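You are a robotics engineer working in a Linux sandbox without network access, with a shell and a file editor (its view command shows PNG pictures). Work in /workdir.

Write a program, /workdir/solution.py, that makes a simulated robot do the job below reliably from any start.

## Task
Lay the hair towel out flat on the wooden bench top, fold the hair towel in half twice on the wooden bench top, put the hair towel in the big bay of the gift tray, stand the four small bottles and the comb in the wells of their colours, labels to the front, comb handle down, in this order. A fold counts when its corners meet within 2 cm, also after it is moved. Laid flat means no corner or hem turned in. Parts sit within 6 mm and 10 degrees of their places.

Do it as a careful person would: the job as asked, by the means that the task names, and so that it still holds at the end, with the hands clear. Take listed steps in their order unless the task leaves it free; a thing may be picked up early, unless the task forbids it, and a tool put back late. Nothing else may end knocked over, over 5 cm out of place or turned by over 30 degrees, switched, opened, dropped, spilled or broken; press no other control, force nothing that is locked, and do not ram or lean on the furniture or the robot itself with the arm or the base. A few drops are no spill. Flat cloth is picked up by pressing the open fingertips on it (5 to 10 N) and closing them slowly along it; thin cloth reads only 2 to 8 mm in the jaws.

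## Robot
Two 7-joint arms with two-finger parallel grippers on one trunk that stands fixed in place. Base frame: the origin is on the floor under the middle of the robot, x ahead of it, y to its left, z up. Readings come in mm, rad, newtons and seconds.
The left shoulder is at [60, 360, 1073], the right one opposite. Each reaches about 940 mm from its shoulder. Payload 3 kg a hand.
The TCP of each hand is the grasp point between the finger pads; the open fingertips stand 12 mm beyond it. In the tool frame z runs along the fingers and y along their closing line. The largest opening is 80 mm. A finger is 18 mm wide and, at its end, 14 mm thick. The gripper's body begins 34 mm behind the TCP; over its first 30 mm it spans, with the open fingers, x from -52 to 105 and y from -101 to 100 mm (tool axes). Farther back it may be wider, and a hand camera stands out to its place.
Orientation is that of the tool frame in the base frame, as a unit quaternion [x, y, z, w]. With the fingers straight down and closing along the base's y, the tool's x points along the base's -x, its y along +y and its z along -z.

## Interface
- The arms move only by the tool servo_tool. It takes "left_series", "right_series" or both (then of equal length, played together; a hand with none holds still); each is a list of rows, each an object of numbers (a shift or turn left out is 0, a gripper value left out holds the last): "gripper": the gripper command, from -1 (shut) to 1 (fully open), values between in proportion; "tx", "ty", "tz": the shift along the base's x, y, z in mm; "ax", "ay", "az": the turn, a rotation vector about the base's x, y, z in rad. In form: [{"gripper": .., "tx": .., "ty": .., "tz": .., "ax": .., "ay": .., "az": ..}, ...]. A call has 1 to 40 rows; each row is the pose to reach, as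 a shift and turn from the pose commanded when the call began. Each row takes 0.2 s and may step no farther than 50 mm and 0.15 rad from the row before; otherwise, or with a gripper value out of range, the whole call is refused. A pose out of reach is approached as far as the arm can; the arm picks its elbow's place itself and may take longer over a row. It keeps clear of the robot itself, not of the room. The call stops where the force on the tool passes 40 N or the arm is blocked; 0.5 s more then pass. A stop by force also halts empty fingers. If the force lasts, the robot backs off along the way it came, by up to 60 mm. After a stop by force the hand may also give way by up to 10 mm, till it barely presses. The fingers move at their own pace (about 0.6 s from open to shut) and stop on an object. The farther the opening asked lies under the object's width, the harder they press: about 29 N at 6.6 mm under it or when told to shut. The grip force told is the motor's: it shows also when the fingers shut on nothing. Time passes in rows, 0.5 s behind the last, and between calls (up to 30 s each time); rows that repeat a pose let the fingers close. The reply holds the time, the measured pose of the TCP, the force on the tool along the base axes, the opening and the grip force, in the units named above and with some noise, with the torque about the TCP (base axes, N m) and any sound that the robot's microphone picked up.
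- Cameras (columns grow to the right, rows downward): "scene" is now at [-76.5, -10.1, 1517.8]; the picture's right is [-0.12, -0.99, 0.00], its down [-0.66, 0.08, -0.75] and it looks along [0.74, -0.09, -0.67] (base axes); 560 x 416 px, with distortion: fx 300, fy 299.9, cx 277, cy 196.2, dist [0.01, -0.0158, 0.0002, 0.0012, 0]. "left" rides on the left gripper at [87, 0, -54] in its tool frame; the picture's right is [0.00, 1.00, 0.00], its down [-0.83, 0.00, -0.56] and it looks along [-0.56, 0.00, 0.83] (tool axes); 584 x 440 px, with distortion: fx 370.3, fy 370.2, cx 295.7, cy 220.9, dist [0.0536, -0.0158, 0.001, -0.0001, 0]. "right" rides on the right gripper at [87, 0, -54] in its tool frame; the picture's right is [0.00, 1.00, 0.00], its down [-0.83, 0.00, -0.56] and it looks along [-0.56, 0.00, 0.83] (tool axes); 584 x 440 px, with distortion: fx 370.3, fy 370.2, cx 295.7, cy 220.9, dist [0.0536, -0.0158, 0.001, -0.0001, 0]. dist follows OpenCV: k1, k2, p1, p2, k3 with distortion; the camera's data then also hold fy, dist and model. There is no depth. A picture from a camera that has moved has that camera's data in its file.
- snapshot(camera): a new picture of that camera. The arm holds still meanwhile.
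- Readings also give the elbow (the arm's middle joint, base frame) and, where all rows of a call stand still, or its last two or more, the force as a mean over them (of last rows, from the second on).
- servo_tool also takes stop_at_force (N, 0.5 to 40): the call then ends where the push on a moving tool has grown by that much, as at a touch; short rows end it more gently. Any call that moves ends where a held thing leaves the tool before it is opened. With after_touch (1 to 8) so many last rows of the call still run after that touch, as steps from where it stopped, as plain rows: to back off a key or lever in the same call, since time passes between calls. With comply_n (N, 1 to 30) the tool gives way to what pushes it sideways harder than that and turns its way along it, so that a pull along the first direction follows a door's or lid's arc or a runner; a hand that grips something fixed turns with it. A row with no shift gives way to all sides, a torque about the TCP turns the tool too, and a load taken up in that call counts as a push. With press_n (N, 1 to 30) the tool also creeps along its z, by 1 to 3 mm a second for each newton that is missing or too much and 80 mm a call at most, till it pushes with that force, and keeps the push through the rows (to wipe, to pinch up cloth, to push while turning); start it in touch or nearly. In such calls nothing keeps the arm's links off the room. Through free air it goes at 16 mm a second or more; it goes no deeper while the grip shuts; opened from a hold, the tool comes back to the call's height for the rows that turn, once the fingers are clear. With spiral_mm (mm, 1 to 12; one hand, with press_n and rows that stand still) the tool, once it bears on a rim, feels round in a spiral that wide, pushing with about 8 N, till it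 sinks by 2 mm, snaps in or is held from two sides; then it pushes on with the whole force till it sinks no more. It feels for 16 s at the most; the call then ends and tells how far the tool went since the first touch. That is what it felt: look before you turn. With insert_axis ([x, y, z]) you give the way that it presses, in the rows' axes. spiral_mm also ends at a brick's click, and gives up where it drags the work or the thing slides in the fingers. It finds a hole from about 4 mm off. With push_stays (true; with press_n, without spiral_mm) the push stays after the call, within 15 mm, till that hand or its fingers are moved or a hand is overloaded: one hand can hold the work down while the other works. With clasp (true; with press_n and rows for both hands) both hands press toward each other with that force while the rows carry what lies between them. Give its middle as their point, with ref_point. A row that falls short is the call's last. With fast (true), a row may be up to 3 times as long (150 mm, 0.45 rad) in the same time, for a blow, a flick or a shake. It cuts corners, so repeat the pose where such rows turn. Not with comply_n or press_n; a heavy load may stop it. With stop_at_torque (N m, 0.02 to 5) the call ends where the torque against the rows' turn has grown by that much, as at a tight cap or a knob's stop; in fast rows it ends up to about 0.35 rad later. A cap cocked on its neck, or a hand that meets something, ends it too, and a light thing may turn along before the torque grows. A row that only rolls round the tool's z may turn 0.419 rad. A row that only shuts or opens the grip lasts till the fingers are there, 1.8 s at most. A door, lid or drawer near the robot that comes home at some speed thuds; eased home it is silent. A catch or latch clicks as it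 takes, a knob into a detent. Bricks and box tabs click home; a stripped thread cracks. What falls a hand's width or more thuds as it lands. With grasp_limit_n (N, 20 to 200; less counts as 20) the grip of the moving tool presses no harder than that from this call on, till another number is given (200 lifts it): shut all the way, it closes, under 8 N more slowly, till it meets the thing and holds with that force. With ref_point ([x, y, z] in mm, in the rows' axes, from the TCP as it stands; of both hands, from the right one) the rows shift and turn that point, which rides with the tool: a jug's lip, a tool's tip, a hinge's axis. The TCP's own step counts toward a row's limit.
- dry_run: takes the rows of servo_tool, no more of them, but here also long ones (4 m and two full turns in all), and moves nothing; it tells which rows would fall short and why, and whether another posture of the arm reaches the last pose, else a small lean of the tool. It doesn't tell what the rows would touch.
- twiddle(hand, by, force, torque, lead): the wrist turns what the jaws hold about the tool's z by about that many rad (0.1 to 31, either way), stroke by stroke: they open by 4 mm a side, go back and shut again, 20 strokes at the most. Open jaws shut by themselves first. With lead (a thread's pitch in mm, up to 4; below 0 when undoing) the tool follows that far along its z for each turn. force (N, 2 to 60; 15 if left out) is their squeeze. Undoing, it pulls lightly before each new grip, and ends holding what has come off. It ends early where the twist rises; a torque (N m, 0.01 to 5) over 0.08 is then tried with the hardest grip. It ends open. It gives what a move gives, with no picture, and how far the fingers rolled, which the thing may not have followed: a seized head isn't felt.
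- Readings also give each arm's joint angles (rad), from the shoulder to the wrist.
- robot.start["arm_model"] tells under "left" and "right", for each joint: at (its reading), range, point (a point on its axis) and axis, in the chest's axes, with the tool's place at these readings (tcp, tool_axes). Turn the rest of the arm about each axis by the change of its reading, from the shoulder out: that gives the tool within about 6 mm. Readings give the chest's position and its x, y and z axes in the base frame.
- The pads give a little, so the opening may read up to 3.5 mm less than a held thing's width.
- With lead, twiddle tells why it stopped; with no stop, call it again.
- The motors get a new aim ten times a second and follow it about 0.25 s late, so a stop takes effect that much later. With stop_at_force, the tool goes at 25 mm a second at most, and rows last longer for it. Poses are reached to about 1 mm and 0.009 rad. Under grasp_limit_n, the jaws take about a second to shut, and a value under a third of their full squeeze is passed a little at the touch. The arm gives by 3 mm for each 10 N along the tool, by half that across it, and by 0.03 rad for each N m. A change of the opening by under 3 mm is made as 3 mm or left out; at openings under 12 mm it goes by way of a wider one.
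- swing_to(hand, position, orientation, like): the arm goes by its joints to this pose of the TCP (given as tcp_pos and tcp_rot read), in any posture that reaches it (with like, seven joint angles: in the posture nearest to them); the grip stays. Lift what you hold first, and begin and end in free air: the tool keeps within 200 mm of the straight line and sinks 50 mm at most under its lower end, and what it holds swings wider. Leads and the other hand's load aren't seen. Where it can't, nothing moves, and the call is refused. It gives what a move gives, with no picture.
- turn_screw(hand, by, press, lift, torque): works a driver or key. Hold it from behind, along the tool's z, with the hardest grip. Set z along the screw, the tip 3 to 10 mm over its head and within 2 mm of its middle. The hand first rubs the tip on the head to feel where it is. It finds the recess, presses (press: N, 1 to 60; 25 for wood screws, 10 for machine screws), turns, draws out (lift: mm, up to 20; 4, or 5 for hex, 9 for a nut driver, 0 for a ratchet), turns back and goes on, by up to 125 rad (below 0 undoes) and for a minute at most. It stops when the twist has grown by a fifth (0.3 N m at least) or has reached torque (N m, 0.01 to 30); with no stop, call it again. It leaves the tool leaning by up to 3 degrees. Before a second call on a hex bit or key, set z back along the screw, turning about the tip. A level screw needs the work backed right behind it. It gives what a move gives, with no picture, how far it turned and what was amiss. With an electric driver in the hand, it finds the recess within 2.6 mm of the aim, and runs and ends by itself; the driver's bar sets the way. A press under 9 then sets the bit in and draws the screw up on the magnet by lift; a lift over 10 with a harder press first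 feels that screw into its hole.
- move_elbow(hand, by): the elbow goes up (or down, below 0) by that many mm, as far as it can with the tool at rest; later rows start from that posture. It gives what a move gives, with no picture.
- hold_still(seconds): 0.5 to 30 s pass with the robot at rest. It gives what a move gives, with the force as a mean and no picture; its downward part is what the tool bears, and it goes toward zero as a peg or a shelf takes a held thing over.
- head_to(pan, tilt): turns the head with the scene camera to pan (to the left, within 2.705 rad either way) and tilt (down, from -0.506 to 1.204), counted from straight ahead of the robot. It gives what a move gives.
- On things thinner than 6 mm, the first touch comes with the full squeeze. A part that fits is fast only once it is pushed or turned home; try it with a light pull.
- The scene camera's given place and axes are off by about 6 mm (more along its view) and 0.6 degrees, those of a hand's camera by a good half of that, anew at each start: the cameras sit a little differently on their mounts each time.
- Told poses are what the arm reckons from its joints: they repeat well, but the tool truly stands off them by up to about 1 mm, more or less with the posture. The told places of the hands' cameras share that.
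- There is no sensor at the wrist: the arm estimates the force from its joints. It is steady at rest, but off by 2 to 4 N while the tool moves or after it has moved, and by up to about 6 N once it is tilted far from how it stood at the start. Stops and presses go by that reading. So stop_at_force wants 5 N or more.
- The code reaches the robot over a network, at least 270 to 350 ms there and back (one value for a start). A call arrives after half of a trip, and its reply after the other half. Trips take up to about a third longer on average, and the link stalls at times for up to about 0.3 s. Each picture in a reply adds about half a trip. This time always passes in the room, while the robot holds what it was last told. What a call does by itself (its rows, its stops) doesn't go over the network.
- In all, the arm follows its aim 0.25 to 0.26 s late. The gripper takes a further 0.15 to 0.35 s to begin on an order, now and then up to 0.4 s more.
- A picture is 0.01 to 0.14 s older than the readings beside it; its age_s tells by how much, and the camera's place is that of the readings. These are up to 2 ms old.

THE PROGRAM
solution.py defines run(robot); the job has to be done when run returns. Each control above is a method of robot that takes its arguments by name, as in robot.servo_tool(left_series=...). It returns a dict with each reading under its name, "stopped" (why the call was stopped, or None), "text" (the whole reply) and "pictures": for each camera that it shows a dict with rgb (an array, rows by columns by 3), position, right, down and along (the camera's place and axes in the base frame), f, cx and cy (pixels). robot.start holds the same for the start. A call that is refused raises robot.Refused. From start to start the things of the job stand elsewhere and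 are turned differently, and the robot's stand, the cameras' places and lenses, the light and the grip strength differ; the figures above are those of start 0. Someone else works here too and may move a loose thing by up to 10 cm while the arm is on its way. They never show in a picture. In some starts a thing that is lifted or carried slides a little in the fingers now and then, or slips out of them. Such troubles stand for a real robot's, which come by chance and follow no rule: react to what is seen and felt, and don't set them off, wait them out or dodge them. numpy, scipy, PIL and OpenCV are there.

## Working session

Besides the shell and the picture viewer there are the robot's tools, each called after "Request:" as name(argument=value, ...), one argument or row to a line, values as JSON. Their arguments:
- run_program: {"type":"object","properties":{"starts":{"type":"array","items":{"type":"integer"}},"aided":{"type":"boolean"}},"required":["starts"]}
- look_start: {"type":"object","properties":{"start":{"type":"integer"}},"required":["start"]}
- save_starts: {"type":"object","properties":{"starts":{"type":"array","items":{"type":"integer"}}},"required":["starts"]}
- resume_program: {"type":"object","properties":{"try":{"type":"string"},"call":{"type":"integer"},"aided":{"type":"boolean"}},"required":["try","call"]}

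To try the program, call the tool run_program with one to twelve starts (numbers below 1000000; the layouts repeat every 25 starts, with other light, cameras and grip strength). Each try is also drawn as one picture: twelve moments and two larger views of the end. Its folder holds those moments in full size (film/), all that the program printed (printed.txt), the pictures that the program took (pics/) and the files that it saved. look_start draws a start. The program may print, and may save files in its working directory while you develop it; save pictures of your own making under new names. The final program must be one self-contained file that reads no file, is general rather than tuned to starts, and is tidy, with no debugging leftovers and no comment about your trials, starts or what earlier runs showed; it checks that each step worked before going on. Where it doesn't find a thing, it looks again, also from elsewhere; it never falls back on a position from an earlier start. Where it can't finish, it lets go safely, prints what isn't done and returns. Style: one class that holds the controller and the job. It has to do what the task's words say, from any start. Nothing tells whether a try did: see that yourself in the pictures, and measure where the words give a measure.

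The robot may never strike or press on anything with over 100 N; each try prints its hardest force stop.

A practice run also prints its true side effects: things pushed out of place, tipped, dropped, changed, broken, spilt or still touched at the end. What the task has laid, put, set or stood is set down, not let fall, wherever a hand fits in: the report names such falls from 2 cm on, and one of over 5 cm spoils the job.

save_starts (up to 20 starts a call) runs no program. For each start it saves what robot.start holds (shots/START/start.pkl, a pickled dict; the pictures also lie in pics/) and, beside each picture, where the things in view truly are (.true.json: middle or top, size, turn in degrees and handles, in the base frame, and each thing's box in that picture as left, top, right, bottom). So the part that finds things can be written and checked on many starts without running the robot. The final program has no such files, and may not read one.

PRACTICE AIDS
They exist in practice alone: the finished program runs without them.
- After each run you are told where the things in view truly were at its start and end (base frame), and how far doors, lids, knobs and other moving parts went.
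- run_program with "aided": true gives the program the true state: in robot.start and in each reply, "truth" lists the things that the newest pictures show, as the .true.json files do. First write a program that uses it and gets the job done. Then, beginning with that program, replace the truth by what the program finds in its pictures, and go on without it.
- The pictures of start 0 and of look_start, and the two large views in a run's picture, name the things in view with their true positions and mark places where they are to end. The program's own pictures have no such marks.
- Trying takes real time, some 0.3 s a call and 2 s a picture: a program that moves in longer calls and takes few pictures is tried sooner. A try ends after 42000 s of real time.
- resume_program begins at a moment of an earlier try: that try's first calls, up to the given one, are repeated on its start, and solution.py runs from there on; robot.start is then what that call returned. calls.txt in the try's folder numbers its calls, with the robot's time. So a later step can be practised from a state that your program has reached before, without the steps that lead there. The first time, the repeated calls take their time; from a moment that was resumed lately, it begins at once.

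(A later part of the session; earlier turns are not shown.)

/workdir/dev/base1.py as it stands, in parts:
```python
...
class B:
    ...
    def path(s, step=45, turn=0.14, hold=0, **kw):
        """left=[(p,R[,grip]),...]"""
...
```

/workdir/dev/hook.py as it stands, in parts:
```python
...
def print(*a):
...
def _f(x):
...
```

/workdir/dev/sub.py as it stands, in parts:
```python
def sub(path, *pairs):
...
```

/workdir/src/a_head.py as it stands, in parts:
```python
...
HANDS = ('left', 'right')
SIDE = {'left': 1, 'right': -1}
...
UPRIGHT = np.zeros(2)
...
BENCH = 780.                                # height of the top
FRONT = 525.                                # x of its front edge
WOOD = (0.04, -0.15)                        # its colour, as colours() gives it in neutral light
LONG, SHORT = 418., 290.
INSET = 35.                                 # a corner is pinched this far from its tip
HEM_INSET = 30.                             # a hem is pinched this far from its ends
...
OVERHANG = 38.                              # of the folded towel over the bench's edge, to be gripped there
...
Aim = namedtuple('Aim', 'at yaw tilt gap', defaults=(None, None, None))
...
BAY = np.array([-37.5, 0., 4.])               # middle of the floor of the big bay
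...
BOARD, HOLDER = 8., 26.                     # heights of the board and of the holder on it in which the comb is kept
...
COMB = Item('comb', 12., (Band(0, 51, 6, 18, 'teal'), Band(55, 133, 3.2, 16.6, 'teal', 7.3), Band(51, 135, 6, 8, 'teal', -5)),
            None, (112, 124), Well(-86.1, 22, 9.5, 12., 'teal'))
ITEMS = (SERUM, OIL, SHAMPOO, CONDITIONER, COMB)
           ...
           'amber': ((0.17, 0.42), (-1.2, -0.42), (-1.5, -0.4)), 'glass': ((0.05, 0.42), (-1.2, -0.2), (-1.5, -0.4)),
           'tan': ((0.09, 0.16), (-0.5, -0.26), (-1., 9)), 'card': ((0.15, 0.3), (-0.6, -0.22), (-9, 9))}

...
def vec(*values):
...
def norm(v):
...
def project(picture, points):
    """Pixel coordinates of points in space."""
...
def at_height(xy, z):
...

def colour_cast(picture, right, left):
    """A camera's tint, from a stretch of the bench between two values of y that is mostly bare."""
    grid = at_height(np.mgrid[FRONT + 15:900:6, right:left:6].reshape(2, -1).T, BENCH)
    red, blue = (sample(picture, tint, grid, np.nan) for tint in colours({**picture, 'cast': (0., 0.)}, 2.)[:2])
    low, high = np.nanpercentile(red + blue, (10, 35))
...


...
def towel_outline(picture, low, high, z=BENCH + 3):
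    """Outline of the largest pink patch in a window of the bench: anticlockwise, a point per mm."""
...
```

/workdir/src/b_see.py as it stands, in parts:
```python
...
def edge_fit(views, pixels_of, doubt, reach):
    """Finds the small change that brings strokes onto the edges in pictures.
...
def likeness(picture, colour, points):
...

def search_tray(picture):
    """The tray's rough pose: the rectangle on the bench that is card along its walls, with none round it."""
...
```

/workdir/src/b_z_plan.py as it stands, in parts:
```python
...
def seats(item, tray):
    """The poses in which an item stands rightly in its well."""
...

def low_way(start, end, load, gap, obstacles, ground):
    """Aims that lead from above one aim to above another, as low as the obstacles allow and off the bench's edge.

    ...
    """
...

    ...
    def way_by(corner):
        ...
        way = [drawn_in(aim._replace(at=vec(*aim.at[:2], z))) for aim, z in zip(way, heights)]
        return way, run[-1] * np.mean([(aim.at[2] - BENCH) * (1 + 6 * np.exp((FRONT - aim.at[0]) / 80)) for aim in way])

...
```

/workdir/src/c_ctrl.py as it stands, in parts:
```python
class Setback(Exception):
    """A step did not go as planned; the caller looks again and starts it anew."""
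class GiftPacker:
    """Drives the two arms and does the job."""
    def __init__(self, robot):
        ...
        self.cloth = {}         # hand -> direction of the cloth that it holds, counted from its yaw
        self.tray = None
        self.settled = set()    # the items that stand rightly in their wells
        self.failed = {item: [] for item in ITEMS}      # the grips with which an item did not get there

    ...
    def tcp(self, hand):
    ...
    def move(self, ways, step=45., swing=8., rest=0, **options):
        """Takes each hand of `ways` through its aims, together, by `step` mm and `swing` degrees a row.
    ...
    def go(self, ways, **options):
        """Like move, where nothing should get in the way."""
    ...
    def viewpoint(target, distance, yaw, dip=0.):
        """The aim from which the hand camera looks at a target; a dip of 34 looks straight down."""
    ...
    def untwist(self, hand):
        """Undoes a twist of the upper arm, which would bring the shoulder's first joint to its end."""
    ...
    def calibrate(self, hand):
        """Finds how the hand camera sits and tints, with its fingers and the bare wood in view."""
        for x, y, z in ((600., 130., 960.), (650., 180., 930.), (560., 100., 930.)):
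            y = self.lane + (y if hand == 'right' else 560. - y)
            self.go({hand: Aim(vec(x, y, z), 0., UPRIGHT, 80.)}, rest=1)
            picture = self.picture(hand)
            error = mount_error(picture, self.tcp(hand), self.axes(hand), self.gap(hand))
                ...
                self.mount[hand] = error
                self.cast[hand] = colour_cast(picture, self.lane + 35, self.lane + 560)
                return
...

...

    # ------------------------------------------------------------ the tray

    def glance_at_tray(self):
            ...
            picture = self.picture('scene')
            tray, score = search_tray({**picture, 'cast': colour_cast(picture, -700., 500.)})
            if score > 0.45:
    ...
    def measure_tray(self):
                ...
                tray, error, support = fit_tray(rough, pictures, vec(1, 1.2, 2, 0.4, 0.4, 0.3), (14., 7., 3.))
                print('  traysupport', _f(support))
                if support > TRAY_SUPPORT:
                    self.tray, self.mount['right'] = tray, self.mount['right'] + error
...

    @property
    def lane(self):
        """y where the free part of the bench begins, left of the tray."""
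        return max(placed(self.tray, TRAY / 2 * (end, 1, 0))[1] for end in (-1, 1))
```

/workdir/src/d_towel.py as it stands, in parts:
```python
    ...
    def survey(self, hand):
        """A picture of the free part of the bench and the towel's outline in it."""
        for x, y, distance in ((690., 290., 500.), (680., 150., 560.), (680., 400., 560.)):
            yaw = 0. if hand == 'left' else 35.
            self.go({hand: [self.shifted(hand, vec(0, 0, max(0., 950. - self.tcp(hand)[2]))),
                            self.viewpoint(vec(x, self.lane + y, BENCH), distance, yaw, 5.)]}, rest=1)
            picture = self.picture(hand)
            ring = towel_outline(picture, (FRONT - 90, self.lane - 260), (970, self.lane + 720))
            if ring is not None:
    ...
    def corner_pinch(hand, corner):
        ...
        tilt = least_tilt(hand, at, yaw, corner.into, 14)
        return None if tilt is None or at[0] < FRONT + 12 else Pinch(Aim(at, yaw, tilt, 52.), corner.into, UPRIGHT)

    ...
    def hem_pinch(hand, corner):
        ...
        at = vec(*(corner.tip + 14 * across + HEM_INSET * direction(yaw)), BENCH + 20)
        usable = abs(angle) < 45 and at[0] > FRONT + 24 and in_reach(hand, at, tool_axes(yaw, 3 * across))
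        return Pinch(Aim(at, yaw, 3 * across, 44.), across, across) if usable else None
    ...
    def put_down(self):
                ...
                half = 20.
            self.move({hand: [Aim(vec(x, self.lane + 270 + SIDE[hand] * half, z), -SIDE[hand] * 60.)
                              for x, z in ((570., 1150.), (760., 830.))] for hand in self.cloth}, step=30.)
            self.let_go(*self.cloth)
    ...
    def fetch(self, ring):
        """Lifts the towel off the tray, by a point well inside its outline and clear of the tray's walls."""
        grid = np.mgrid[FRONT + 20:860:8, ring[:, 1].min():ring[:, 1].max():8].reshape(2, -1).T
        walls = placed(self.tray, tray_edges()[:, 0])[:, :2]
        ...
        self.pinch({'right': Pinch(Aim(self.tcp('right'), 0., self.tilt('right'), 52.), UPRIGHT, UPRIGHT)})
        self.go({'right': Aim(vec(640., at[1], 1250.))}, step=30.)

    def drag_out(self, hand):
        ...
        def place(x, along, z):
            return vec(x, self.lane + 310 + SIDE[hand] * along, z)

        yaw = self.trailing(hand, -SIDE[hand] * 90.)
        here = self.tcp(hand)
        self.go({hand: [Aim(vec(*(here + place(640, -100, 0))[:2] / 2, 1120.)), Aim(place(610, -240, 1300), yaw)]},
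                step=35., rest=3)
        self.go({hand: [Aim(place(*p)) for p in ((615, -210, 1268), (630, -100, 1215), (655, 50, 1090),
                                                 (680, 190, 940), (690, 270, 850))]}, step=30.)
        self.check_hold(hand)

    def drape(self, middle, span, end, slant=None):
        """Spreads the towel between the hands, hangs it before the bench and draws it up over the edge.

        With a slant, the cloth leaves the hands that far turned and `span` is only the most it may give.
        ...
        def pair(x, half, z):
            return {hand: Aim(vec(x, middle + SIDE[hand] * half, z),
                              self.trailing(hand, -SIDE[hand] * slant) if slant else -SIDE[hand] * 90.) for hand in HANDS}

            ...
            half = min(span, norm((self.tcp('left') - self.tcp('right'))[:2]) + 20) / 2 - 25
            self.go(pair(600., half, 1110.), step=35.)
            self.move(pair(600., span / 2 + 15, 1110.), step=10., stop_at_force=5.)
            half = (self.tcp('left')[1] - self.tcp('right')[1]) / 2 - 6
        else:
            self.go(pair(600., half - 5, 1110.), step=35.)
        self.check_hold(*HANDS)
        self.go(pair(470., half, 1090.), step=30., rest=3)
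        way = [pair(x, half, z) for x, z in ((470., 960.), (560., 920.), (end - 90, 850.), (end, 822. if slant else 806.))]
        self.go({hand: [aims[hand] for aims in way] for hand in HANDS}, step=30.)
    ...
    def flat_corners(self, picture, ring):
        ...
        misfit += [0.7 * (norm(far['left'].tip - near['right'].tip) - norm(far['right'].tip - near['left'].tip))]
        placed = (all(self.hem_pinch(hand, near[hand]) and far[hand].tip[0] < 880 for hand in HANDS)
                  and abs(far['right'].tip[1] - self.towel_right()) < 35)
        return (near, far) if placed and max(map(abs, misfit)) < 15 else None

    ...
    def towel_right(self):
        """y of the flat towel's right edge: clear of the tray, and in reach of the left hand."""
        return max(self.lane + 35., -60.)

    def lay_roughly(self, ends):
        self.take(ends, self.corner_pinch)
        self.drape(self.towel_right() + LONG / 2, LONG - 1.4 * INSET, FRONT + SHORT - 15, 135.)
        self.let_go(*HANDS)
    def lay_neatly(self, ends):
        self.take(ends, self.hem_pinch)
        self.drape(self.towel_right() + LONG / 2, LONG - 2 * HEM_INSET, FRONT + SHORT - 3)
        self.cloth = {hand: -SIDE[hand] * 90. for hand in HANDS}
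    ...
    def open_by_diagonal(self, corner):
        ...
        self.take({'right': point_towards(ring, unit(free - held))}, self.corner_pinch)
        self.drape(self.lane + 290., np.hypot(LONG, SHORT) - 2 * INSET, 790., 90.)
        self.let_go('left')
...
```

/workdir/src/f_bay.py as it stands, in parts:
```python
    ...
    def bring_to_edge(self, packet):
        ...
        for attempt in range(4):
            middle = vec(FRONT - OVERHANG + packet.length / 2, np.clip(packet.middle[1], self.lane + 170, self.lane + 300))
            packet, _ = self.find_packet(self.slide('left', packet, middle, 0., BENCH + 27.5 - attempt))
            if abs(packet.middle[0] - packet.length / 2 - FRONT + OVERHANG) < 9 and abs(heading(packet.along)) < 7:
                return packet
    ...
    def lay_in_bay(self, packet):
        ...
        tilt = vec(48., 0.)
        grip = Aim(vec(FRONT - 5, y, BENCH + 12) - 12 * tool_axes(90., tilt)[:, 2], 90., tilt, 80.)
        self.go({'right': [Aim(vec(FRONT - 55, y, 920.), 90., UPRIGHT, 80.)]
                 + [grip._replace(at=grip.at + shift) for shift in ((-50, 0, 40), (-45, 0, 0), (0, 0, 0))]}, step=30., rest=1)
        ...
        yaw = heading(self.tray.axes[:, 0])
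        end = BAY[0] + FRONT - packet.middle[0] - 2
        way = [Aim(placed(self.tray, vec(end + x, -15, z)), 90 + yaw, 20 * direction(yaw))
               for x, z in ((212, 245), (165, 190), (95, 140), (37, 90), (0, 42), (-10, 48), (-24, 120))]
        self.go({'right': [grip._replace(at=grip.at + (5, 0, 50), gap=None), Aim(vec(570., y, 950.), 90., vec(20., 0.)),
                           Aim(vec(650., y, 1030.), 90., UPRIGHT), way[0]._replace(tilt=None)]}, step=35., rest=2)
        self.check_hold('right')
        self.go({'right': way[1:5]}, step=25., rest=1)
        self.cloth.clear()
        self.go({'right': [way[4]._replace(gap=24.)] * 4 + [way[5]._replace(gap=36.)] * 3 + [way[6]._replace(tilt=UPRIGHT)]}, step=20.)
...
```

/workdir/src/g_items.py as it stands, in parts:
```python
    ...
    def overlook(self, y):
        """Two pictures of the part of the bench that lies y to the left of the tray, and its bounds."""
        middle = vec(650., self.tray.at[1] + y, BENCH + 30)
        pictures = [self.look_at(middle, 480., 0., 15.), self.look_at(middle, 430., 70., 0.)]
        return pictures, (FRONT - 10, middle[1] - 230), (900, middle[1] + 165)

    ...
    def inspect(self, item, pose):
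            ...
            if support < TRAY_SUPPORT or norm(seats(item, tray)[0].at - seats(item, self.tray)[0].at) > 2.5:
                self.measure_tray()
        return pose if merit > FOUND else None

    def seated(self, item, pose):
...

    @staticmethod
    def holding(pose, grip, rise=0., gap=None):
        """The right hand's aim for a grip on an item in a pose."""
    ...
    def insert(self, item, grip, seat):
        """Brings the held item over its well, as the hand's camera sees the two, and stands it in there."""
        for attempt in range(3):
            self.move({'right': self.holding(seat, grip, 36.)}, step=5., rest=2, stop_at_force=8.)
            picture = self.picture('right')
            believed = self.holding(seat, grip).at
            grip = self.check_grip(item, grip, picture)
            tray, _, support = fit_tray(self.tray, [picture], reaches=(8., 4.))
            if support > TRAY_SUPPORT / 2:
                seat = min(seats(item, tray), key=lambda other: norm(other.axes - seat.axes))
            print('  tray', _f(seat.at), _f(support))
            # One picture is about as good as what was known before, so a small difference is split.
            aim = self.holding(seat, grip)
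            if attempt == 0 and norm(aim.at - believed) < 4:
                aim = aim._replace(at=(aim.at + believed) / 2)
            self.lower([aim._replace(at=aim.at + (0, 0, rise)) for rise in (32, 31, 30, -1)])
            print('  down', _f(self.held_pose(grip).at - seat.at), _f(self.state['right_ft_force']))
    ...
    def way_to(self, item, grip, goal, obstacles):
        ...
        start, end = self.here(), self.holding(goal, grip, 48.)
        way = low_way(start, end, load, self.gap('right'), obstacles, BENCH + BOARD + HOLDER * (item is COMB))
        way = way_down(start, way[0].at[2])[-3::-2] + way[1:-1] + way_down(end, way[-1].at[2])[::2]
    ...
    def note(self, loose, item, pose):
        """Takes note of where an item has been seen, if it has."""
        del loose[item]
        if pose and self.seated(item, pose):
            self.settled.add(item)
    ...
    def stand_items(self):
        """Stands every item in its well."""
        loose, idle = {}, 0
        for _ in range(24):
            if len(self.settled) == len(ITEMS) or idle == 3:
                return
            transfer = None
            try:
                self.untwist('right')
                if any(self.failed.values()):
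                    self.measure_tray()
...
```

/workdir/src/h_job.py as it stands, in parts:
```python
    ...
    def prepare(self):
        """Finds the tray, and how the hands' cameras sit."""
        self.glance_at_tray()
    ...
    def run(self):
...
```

View /tmp/m.png

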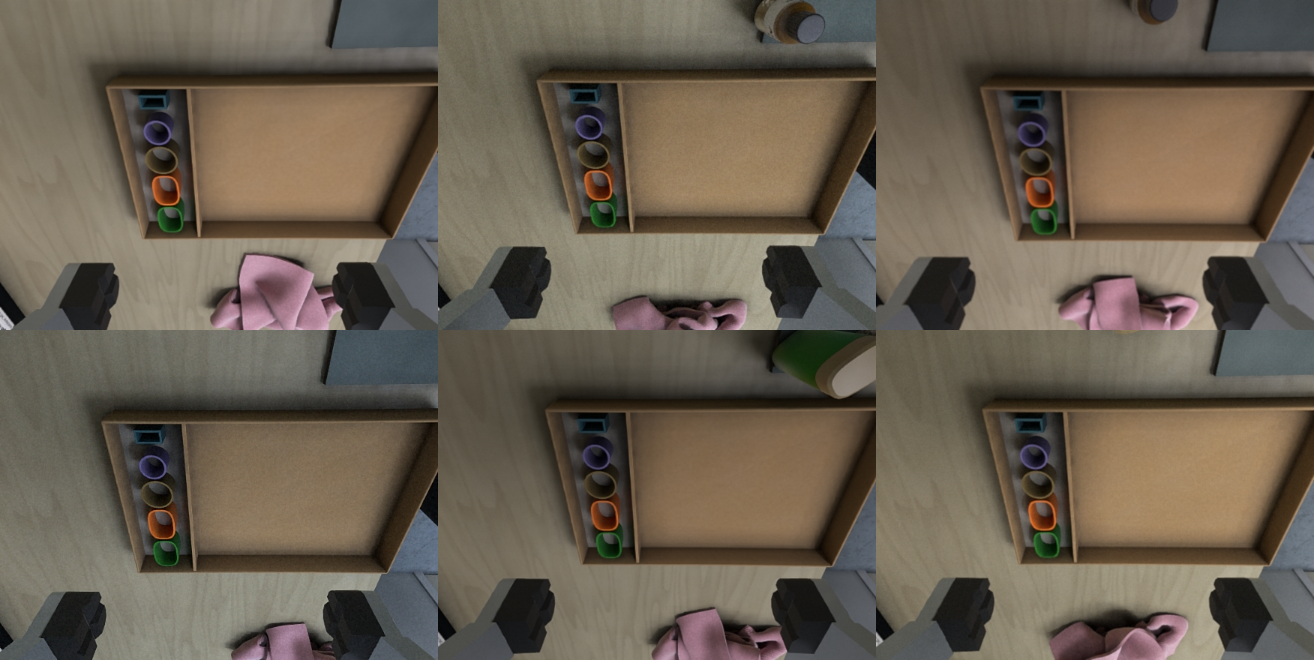

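```bash
cd /workdir; cp -r src src_v050; python3 - <<'EOF'
import sys; sys.path.insert(0,'dev')
from sub import sub
sub('a_head.py',
("FRONT = 525.                                # x of its front edge\n",""),
('''def colour_cast(picture, right, left):
    """A camera's tint, from a stretch of the bench between two values of y that is mostly bare."""
    grid = at_height(np.mgrid[FRONT + 15:900:6, right:left:6].reshape(2, -1).T, BENCH)
''','''def colour_cast(picture, low, high):
    """A camera's tint, from a window of the bench that is mostly bare."""
    grid = at_height(np.mgrid[low[0]:high[0]:6, low[1]:high[1]:6].reshape(2, -1).T, BENCH)
'''),
("""'card': ((0.15, 0.3), (-0.6, -0.22), (-9, 9))}""","""'card': ((0.15, 0.3), (-0.6, -0.22), (-9, 9)),
           'wood': ((0., 0.08), (-0.2, -0.1), (-0.7, 9))}"""),
)
sub('b_see.py',
('''def search_tray(picture):''','''def front_edge(picture, right, left):
    """x of the bench's front edge between two values of y, and how well the picture bears it out."""
    grid = at_height(np.moveaxis(np.mgrid[380:700:1, right:left:4], 0, -1), BENCH)
    line = grid[np.argmax(likeness(picture, 'wood', grid).mean(1) > 0.3)]
    change, support = edge_fit([(picture, line[:, None] + vec(0, 0.2)[:, None] * (0, 1, 0))],
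                               lambda c, picture, strokes: project(picture, strokes + c * (1, 0, 0)), vec(4), 6.)
    return line[0, 0] + change[0], support


def search_tray(picture):'''))
sub('b_z_plan.py',
("def low_way(start, end, load, gap, obstacles, ground):","def low_way(start, end, load, gap, obstacles, ground, front):"),
("np.exp((FRONT - aim.at[0]) / 80)","np.exp((front - aim.at[0]) / 80)"),
("as low as the obstacles allow and off the bench's edge.","as low as the obstacles allow and off the bench's front edge."))
sub('c_ctrl.py',
("        self.tray = None\n","        self.tray = None\n        self.front = None       # x of the bench's front edge\n"),
('''        for x, y, z in ((600., 130., 960.), (650., 180., 930.), (560., 100., 930.)):
            y = self.lane + (y if hand == 'right' else 560. - y)
            self.go({hand: Aim(vec(x, y, z), 0., UPRIGHT, 80.)}, rest=1)
''','''        beside = vec(self.tray.at[0], self.lane, BENCH)
        for x, y, z in ((-105, 130, 180), (-55, 180, 150), (-145, 100, 150)):
            self.go({hand: Aim(beside + (x, y if hand == 'right' else 560 - y, z), 0., None, 80.)}, rest=1)
'''),
("colour_cast(picture, self.lane + 35, self.lane + 560)","colour_cast(picture, beside + (-165, 35, 0), beside + (195, 560, 0))"),
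("colour_cast(picture, -700., 500.)","colour_cast(picture, (540, -700), (900, 500))"),
("    # ------------------------------------------------------------ the tray\n","    # ------------------------------------------------------------ the tray and the bench\n"),
("                print('  traysupport', _f(support))\n","#D                print('  traysupport', _f(support))\n"),
('''    @property
    def lane(self):''','''    def measure_bench(self):
        """Finds the bench's front edge, with the right hand's camera above it."""
        for x, y in ((-165, 160), (-210, 300), (-165, -420)):
            target = vec(self.tray.at[0] + x, self.lane + y, BENCH)
            front, support = front_edge(self.look_at(target, 380., 90., 5.), target[1] - 140, target[1] + 140)
#D            print('  front', _f(front), _f(support))
            if support > 0.3:
                self.front = front
                return
        raise Setback("the bench's edge is not to be seen")

    @property
    def lane(self):'''),
('''(end, 1, 0))[1] for end in (-1, 1))
''','''(end, 1, 0))[1] for end in (-1, 1))

    def spot(self, x, y, z=0.):
        """A place over the free part of the bench, counted from that part's near right corner."""
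        return vec(self.front + x, self.lane + y, BENCH + z)
'''))
sub('d_towel.py',
("((690., 290., 500.), (680., 150., 560.), (680., 400., 560.))","((165, 290, 500.), (155, 150, 560.), (155, 400, 560.))"),
("self.viewpoint(vec(x, self.lane + y, BENCH), distance, yaw, 5.)","self.viewpoint(self.spot(x, y), distance, yaw, 5.)"),
("towel_outline(picture, (FRONT - 90, self.lane - 260), (970, self.lane + 720))","towel_outline(picture, self.spot(-90, -260)[:2], self.spot(445, 720)[:2])"),
("    @staticmethod\n    def corner_pinch(hand, corner):","    def corner_pinch(self, hand, corner):"),
("    @staticmethod\n    def hem_pinch(hand, corner):","    def hem_pinch(self, hand, corner):"),
("at[0] < FRONT + 12","at[0] < self.front + 12"),
("at[0] > FRONT + 24","at[0] > self.front + 24"),
('''[Aim(vec(x, self.lane + 270 + SIDE[hand] * half, z), -SIDE[hand] * 60.)
                              for x, z in ((570., 1150.), (760., 830.))]''','''[Aim(self.spot(x, 270 + SIDE[hand] * half, z), -SIDE[hand] * 60.)
                              for x, z in ((45, 370), (235, 50))]'''),
("np.mgrid[FRONT + 20:860:8, ring[:, 1].min():ring[:, 1].max():8]","np.mgrid[self.front + 20:self.front + 335:8, ring[:, 1].min():ring[:, 1].max():8]"),
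("Aim(vec(640., at[1], 1250.))","Aim(vec(self.front + 115, at[1], BENCH + 470))"),
("return vec(x, self.lane + 310 + SIDE[hand] * along, z)","return self.spot(x, 310 + SIDE[hand] * along, z)"),
('''        here = self.tcp(hand)
        self.go({hand: [Aim(vec(*(here + place(640, -100, 0))[:2] / 2, 1120.)), Aim(place(610, -240, 1300), yaw)]},
                step=35., rest=3)
        self.go({hand: [Aim(place(*p)) for p in ((615, -210, 1268), (630, -100, 1215), (655, 50, 1090),
                                                 (680, 190, 940), (690, 270, 850))]}, step=30.)
''','''        halfway = vec(*(self.tcp(hand) + place(115, -100, 0))[:2] / 2, BENCH + 340)
        self.go({hand: [Aim(halfway), Aim(place(85, -240, 520), yaw)]}, step=35., rest=3)
        self.go({hand: [Aim(place(*p)) for p in ((90, -210, 488), (105, -100, 435), (130, 50, 310),
                                                 (155, 190, 160), (165, 270, 70))]}, step=30.)
'''),
("""hangs it before the bench and draws it up over the edge.
""","""hangs it before the bench and draws it `end` far over the edge.
"""),
("Aim(vec(x, middle + SIDE[hand] * half, z),\n","Aim(vec(self.front + x, middle + SIDE[hand] * half, BENCH + z),\n"),
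("self.go(pair(600., half, 1110.), step=35.)","self.go(pair(75, half, 330), step=35.)"),
("self.move(pair(600., span / 2 + 15, 1110.)","self.move(pair(75, span / 2 + 15, 330)"),
("self.go(pair(600., half - 5, 1110.), step=35.)","self.go(pair(75, half - 5, 330), step=35.)"),
("self.go(pair(470., half, 1090.)","self.go(pair(-55, half, 310)"),
("((470., 960.), (560., 920.), (end - 90, 850.), (end, 822. if slant else 806.))","((-55, 180), (35, 140), (end - 90, 70), (end, 42 if slant else 26))"),
('''        placed = (all(self.hem_pinch(hand, near[hand]) and far[hand].tip[0] < 880 for hand in HANDS)
                  and abs(far['right'].tip[1] - self.towel_right()) < 35)
        return (near, far) if placed and max''','''        handy = (all(self.hem_pinch(hand, near[hand]) and far[hand].tip[0] < self.front + 355 for hand in HANDS)
                 and max(self.lane + 38, self.towel_right() - 35) < far['right'].tip[1] < self.towel_right() + 35)
        return (near, far) if handy and max'''),
('''clear of the tray, and in reach of the left hand."""
        return max(self.lane + 35., -60.)''','''in reach of the left hand, with room to open its fingers beside the tray."""
        return max(self.lane + 48., -60.)'''),
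("LONG - 1.4 * INSET, FRONT + SHORT - 15, 135.)","LONG - 1.4 * INSET, SHORT - 15, 135.)"),
("LONG - 2 * HEM_INSET, FRONT + SHORT - 3)","LONG - 2 * HEM_INSET, SHORT - 3)"),
("- 2 * INSET, 790., 90.)","- 2 * INSET, 265., 90.)"),
)
sub('f_bay.py',
("middle = vec(FRONT - OVERHANG + packet.length / 2, np.clip(packet.middle[1], self.lane + 170, self.lane + 300))",
 "middle = self.spot(packet.length / 2 - OVERHANG, np.clip(packet.middle[1] - self.lane, 170, 300))[:2]"),
("if abs(packet.middle[0] - packet.length / 2 - FRONT + OVERHANG) < 9","if abs(packet.middle[0] - packet.length / 2 - self.front + OVERHANG) < 9"),
("Aim(vec(FRONT - 5, y, BENCH + 12)","Aim(vec(self.front - 5, y, BENCH + 12)"),
("Aim(vec(FRONT - 55, y, 920.), 90., UPRIGHT, 80.)","Aim(vec(self.front - 55, y, BENCH + 140), 90., UPRIGHT, 80.)"),
("end = BAY[0] + FRONT - packet","end = BAY[0] + self.front - packet"),
('''        self.go({'right': [grip._replace(at=grip.at + (5, 0, 50), gap=None), Aim(vec(570., y, 950.), 90., vec(20., 0.)),
                           Aim(vec(650., y, 1030.), 90., UPRIGHT), way[0]._replace(tilt=None)]}, step=35., rest=2)
''','''        self.go({'right': [grip._replace(at=grip.at + (5, 0, 50), gap=None),
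                           Aim(vec(self.front + 45, y, BENCH + 170), 90., vec(20., 0.)),
                           Aim(vec(self.front + 125, y, BENCH + 250), 90., None), way[0]._replace(tilt=None)]},
                step=35., rest=2)
'''))
sub('g_items.py',
("middle = vec(650., self.tray.at[1] + y, BENCH + 30)","middle = vec(self.front + 125, self.tray.at[1] + y, BENCH + 30)"),
("(FRONT - 10, middle[1] - 230), (900, middle[1] + 165)","(self.front - 10, middle[1] - 230), (self.front + 375, middle[1] + 165)"),
("BENCH + BOARD + HOLDER * (item is COMB))","BENCH + BOARD + HOLDER * (item is COMB), self.front)"),
('''        for attempt in range(3):
            self.move({'right': self.holding(seat, grip, 36.)}, step=5., rest=2, stop_at_force=8.)
            picture = self.picture('right')
            believed = self.holding(seat, grip).at
''','''        believed = self.holding(seat, grip).at
        for share in (0.5, 1., 0.):
            self.move({'right': self.holding(seat, grip, 36.)}, step=5., rest=2, stop_at_force=8.)
            picture = self.picture('right')
'''),
('''            # One picture is about as good as what was known before, so a small difference is split.
            aim = self.holding(seat, grip)
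            if attempt == 0 and norm(aim.at - believed) < 4:
                aim = aim._replace(at=(aim.at + believed) / 2)
''','''            # One picture is about as good as what was known before: a small difference is split, then either is tried.
            aim = self.holding(seat, grip)
            difference = (believed - aim.at) * (1, 1, 0)
            if norm(difference) < 7:
                aim = aim._replace(at=aim.at + share * difference)
'''),
('''        del loose[item]
        if pose and''','''        loose.pop(item, None)
        self.settled.discard(item)
        if pose and'''),
('''        """Stands every item in its well."""
        loose, idle = {}, 0
        for _ in range(24):
            if len(self.settled) == len(ITEMS) or idle == 3:
                return
            transfer = None
            try:
                self.untwist('right')
''','''        """Stands every item in its well, and looks at them all again, for one move may disturb the work of another."""
        loose, idle = {}, 0
        for _ in range(26):
            transfer = None
            try:
                self.untwist('right')
                if len(self.settled) == len(ITEMS):
                    for item in sorted(ITEMS, key=lambda item: item.well.y):
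                        self.note(loose, item, self.inspect(item, seats(item, self.tray)[0]))
                if len(self.settled) == len(ITEMS) or idle == 3:
                    return
'''))
sub('h_job.py',
('"""Finds the tray, and how the hands\' cameras sit."""','"""Finds the tray and the bench\'s edge, and how the hands\' cameras sit."""'),
("        self.measure_tray()\n","        self.measure_tray()\n        self.measure_bench()\n"))
import re
p='src/g_items.py'; L=open(p).read().split('\n'); out=[]; cont=False
for l in L:
    if cont or re.match(r"\s*print\('(  |PLAN)",l):
        cont = (l.count('(')-l.count(')')>0) if not cont else False
        l='#D'+l
    out.append(l)
open(p,'w').write('\n'.join(out))
EOF
cat > dev/mk.sh <<'EOF'
cd /workdir; cat src/[a-y]_*.py dev/hook.py "$@" | sed 's/^#D//' > solution.py; python3 -m py_compile solution.py
EOF
cat > dev/rel.sh <<'EOF'
cd /workdir; (cat src/[a-y]_*.py | grep -v '^#D'; printf '\n\ndef run(robot):\n    GiftPacker(robot).run()\n') > solution.py; python3 -m py_compile solution.py
EOF
grep -n FRONT src/*.py; grep -n "^#D" src/*.py | cut -c1-110; sh dev/rel.sh; python3 -m pyflakes solution.py; awk 'length>125' solution.py | wc -l
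```

```text
src/c_ctrl.py:185:#D                print('  traysupport', _f(support))
src/c_ctrl.py:197:#D            print('  front', _f(front), _f(support))
src/g_items.py:34:#D                print('  not kept', item.name, _f(pose.at - known[item].at), _f(merit))
src/g_items.py:36:#D            print('  search', item.name, _f(pose.at), _f(pose.axes[:, 2]), _f(heading(pose
src/g_items.py:50:#D                print('  hunt', item.name, _f(pose.at), _f(pose.axes[:, 2]), _f(merit))
src/g_items.py:77:#D                print('  more views', _f(angle), _f(sure))
src/g_items.py:81:#D        print('  inspect', item.name, _f(pose.at), _f(pose.axes[:, 2] * 57.3), _f(heading(
src/g_items.py:122:#D        print('  hover', item.name, _f(seen.at - pose.at), _f(merit), _f(in_view(picture,
src/g_items.py:131:#D        print('  shut', _f(self.gap('right')), _f(transfer.width), _f(self.state['right_g
src/g_items.py:154:#D        print('  held', item.name, _f(seen.at - pose.at), _f((seen.axes[:, 2] - pose.axes
src/g_items.py:155:#D              _f((slid.axes[:, 2] - pose.axes[:, 2]) * 57.3), _f(rival), _f(pose.at), _f(
src/g_items.py:176:#D            print('  tray', _f(seat.at), _f(support))
src/g_items.py:183:#D            print('  down', _f(self.held_pose(grip).at - seat.at), _f(self.state['right_f
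src/g_items.py:200:#D        print('  way', ' '.join('%d,%d,%d' % tuple(aim.at - (0, 0, grip.at[2])) for aim i
src/g_items.py:272:#D                print('PLAN', item.name, _f(transfer.cost), _f(transfer.width), _f(transf
24
python3.13: No module named pyflakes
```

```bash
cd /workdir; awk 'length>120' solution.py | wc -l; grep -nv '^#D' src/*.py | awk -F: '{s=$0; sub(/^[^:]*:[^:]*:/,"",s); if (length(s)>120) print $1":"$2":"length(s)":"s}'
```

```text
45
src/a_head.py:13:125:from scipy.ndimage import black_tophat, gaussian_filter, gaussian_filter1d, map_coordinates, maximum_filter, maximum_filter1d
src/a_head.py:71:126:COMB = Item('comb', 12., (Band(0, 51, 6, 18, 'teal'), Band(55, 133, 3.2, 16.6, 'teal', 7.3), Band(51, 135, 6, 8, 'teal', -5)),
src/a_head.py:219:121:    ring = gaussian_filter1d(max(contours, key=cv2.contourArea)[:, 0, ::-1] + np.asarray(low, float), 1., 0, mode='wrap')
src/b_see.py:54:124:            edges += [at_height(ring[i, 0], 0.) + heights * (0, 0, 1) for i in np.flatnonzero(facing != np.roll(facing, 1))]
src/b_see.py:101:121:        change = np.linalg.solve(slopes.T @ (slopes * trust[:, None]) + np.eye(len(doubt)), slopes.T @ (trust * nearest))
src/b_see.py:108:122:        views = [(picture, item_edges(item, (picture['position'] - pose.at) @ pose.axes, flanks)) for picture in pictures]
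src/b_see.py:109:121:        change, support = edge_fit(views, lambda c, picture, strokes: project(picture, placed(nudged(pose, c), strokes)),
src/b_see.py:159:131:            like = np.where(on_label, likeness(picture, item.label or band.colour, points), likeness(picture, band.colour, points))
src/b_see.py:200:127:    return best + np.average(apart, weights=np.exp((fits - fits.max()) / 2)) - 0.7, fits.max() - fits[np.abs(apart) > 15].max()
src/b_see.py:260:122:        found = best_fit(sunk(item), guesses(sunk(item), (BOARD,), [(0., 0., 1.)], 45, 10), pictures, (4, 4, 0, 0, 0, 15))
src/b_see.py:262:137:        found = best_fit(item, guesses(item, (BOARD / 2,), [(0., 0., 1.)], 45, 3), pictures, (4, 4, 4, 0, 0, 15 * (item.squareness > 2)))
src/b_see.py:265:121:        lying = best_fit(item, guesses(item, levels, level, 90, 4), pictures, (5, 5, 5, 4, 4, 4 * (item.squareness > 2)))
src/b_see.py:288:126:        around = np.min([likeness(picture, 'card', middles + at_height(outer, z) @ axes.T) for z in (0., TRAY[2])], 0).mean(1)
src/b_z_plan.py:25:127:    return np.sqrt(np.min([(np.maximum(np.maximum(low - p, p - high), 0) ** 2).sum(-1).min(1) for p, (low, high) in parts], 0))
src/b_z_plan.py:32:128:    return at[:, 2] + (ends[..., 0] + ends[..., 2] - np.abs(up[..., 1]) * (boxes[:, 1, 1] + np.reshape(spread, (-1, 1)))).min(1)
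src/b_z_plan.py:69:126:    cost = np.maximum(twist - 120, 0) / 4 + np.maximum(reach - 0.96, 0) * 400 + cramped / 2 + np.maximum(lean / 12, lean - 50)
src/b_z_plan.py:94:128:    return stood + [Pose(spot + vec(*(-45 * direction(angle)), height), turn((0, 0, 1), angle) @ level) for angle in (150, 180)]
src/b_z_plan.py:121:122:        stopping = [(strain(ways, stop, BENCH + 10) + STOP_COST, strain(anew, stop, BENCH + 10) if upright(stop) else 99.)
src/b_z_plan.py:134:127:        return (sum(min(options[item][2](frozenset(order[:k])).min(initial=np.inf), 2000. - k) for k, item in enumerate(order))
src/b_z_plan.py:170:140:    half = np.vstack([np.stack(np.meshgrid(*(np.linspace(low, high, int((high - low) / 20) + 2) for low, high in box.T)), -1).reshape(-1, 3)
src/c_ctrl.py:88:122:            stopped = self.call('servo_tool', **{f'{hand}_series': s for hand, s in series.items()}, **options)['stopped']
src/c_ctrl.py:135:127:            self.call('swing_to', hand=hand, position=self.state[f'{hand}_tcp_pos'], orientation=self.state[f'{hand}_tcp_rot'],
src/c_ctrl.py:154:127:        aims = (self.viewpoint(target - vec(*(back * unit(outward)), 0), distance, yaw + part * (heading(outward) - yaw), less)
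src/c_ctrl.py:155:122:                for back in range(0, 500, 40) for part in (0., 0.25, 0.5, 0.75, 1.) for less in np.arange(dip, -21., -5.))
src/d_towel.py:88:124:                 + [Aim(self.tcp(hand) + vec(*(reach * away[hand]), rise)) for reach, rise in ((15, 5), (28, 25), (28, 90))]
src/d_towel.py:138:122:                              self.trailing(hand, -SIDE[hand] * slant) if slant else -SIDE[hand] * 90.) for hand in HANDS}
src/d_towel.py:190:121:        """y of the flat towel's right edge: in reach of the left hand, with room to open its fingers beside the tray."""
src/d_towel.py:238:125:                corners = towel_corners(picture, ring) + [point_towards(ring, direction(a)) for a in (135., 90., 180., -90.)]
src/e_fold.py:17:125:            start, goal = self.tcp(hand), end.at - 12 * axes[:, 2] + 2 * spread + (0, 0, 8 * spread[2] + 5 * abs(axes[2, 0]))
src/e_fold.py:18:126:            ways[hand] = [Aim(start + (goal - start) * (1 - np.cos(np.pi * part)) / 2 + (0, 0, height * np.sin(np.pi * part)),
src/e_fold.py:41:130:                                      BENCH + 8), heading(across) - SIDE[hand] * 90) for hand in HANDS}, across, 70., HEM_RELEASE)
src/e_fold.py:43:132:        self.go({hand: Aim(vec(*(far[hand].tip - 70 * across - SIDE[hand] * 20 * along), BENCH + 150), -SIDE[hand] * 90., None, 80.)
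src/f_bay.py:27:126:        self.go({hand: [Aim(start, tilt=UPRIGHT)] * 2 + [Aim((start + end) / 2, swing / 2, UPRIGHT), Aim(end, tilt=UPRIGHT)]},
src/f_bay.py:47:126:                 + [grip._replace(at=grip.at + shift) for shift in ((-50, 0, 40), (-45, 0, 0), (0, 0, 0))]}, step=30., rest=1)
src/f_bay.py:64:135:        self.go({'right': [way[4]._replace(gap=24.)] * 4 + [way[5]._replace(gap=36.)] * 3 + [way[6]._replace(tilt=UPRIGHT)]}, step=20.)
src/g_items.py:48:122:                    best_fit(sunk(item), self.leanings(item, seats(item, self.tray)[0].at), pictures, (2, 2, 0, 2, 2, 0))]
src/g_items.py:58:123:        return [self.look_at(target, 260., yaw, -5.) for yaw in sorted(yaws, key=lambda yaw: abs(yaw - self.yaw('right')))]
src/g_items.py:66:127:        pose, merit = best_fit(shown, guesses, pictures, (4, 4, 4 * (item is not COMB or shown is item), lean, lean, 8 * flat))
src/g_items.py:69:129:            pose, merit = best_fit(shown, [Pose(vec(*pose.at[:2], floor), pose.axes)], pictures, (4, 4, 0, lean, lean, 5 * flat))
src/g_items.py:78:130:                angle, sure = print_angle(item, pose, pictures + self.close_views(pose, (-60., 10.) if in_well else (-60., 130.)))
src/g_items.py:121:128:        seen, merit = best_fit(self.as_shown(item, pose), [pose], [picture], 1.5 * (np.abs(np.r_[pose.axes[2], 1, 1, 1]) < 0.7))
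src/g_items.py:123:121:        gone = merit < FOUND / (1 + 2 * len(self.failed[item])) and in_view(picture, project(picture, body)).mean() > 0.4
src/g_items.py:138:124:        return Pose(reached.at + closing * (closing @ (grip.at - reached.at)), turn(closing, np.degrees(twist)) @ grip.axes)
src/g_items.py:198:122:        way = low_way(start, end, load, self.gap('right'), obstacles, BENCH + BOARD + HOLDER * (item is COMB), self.front)
src/h_job.py:7:128:            self.move({'right': self.shifted('right', vec(0, 0, BENCH + 15 - self.tcp('right')[2]))}, step=5., stop_at_force=6.)
```

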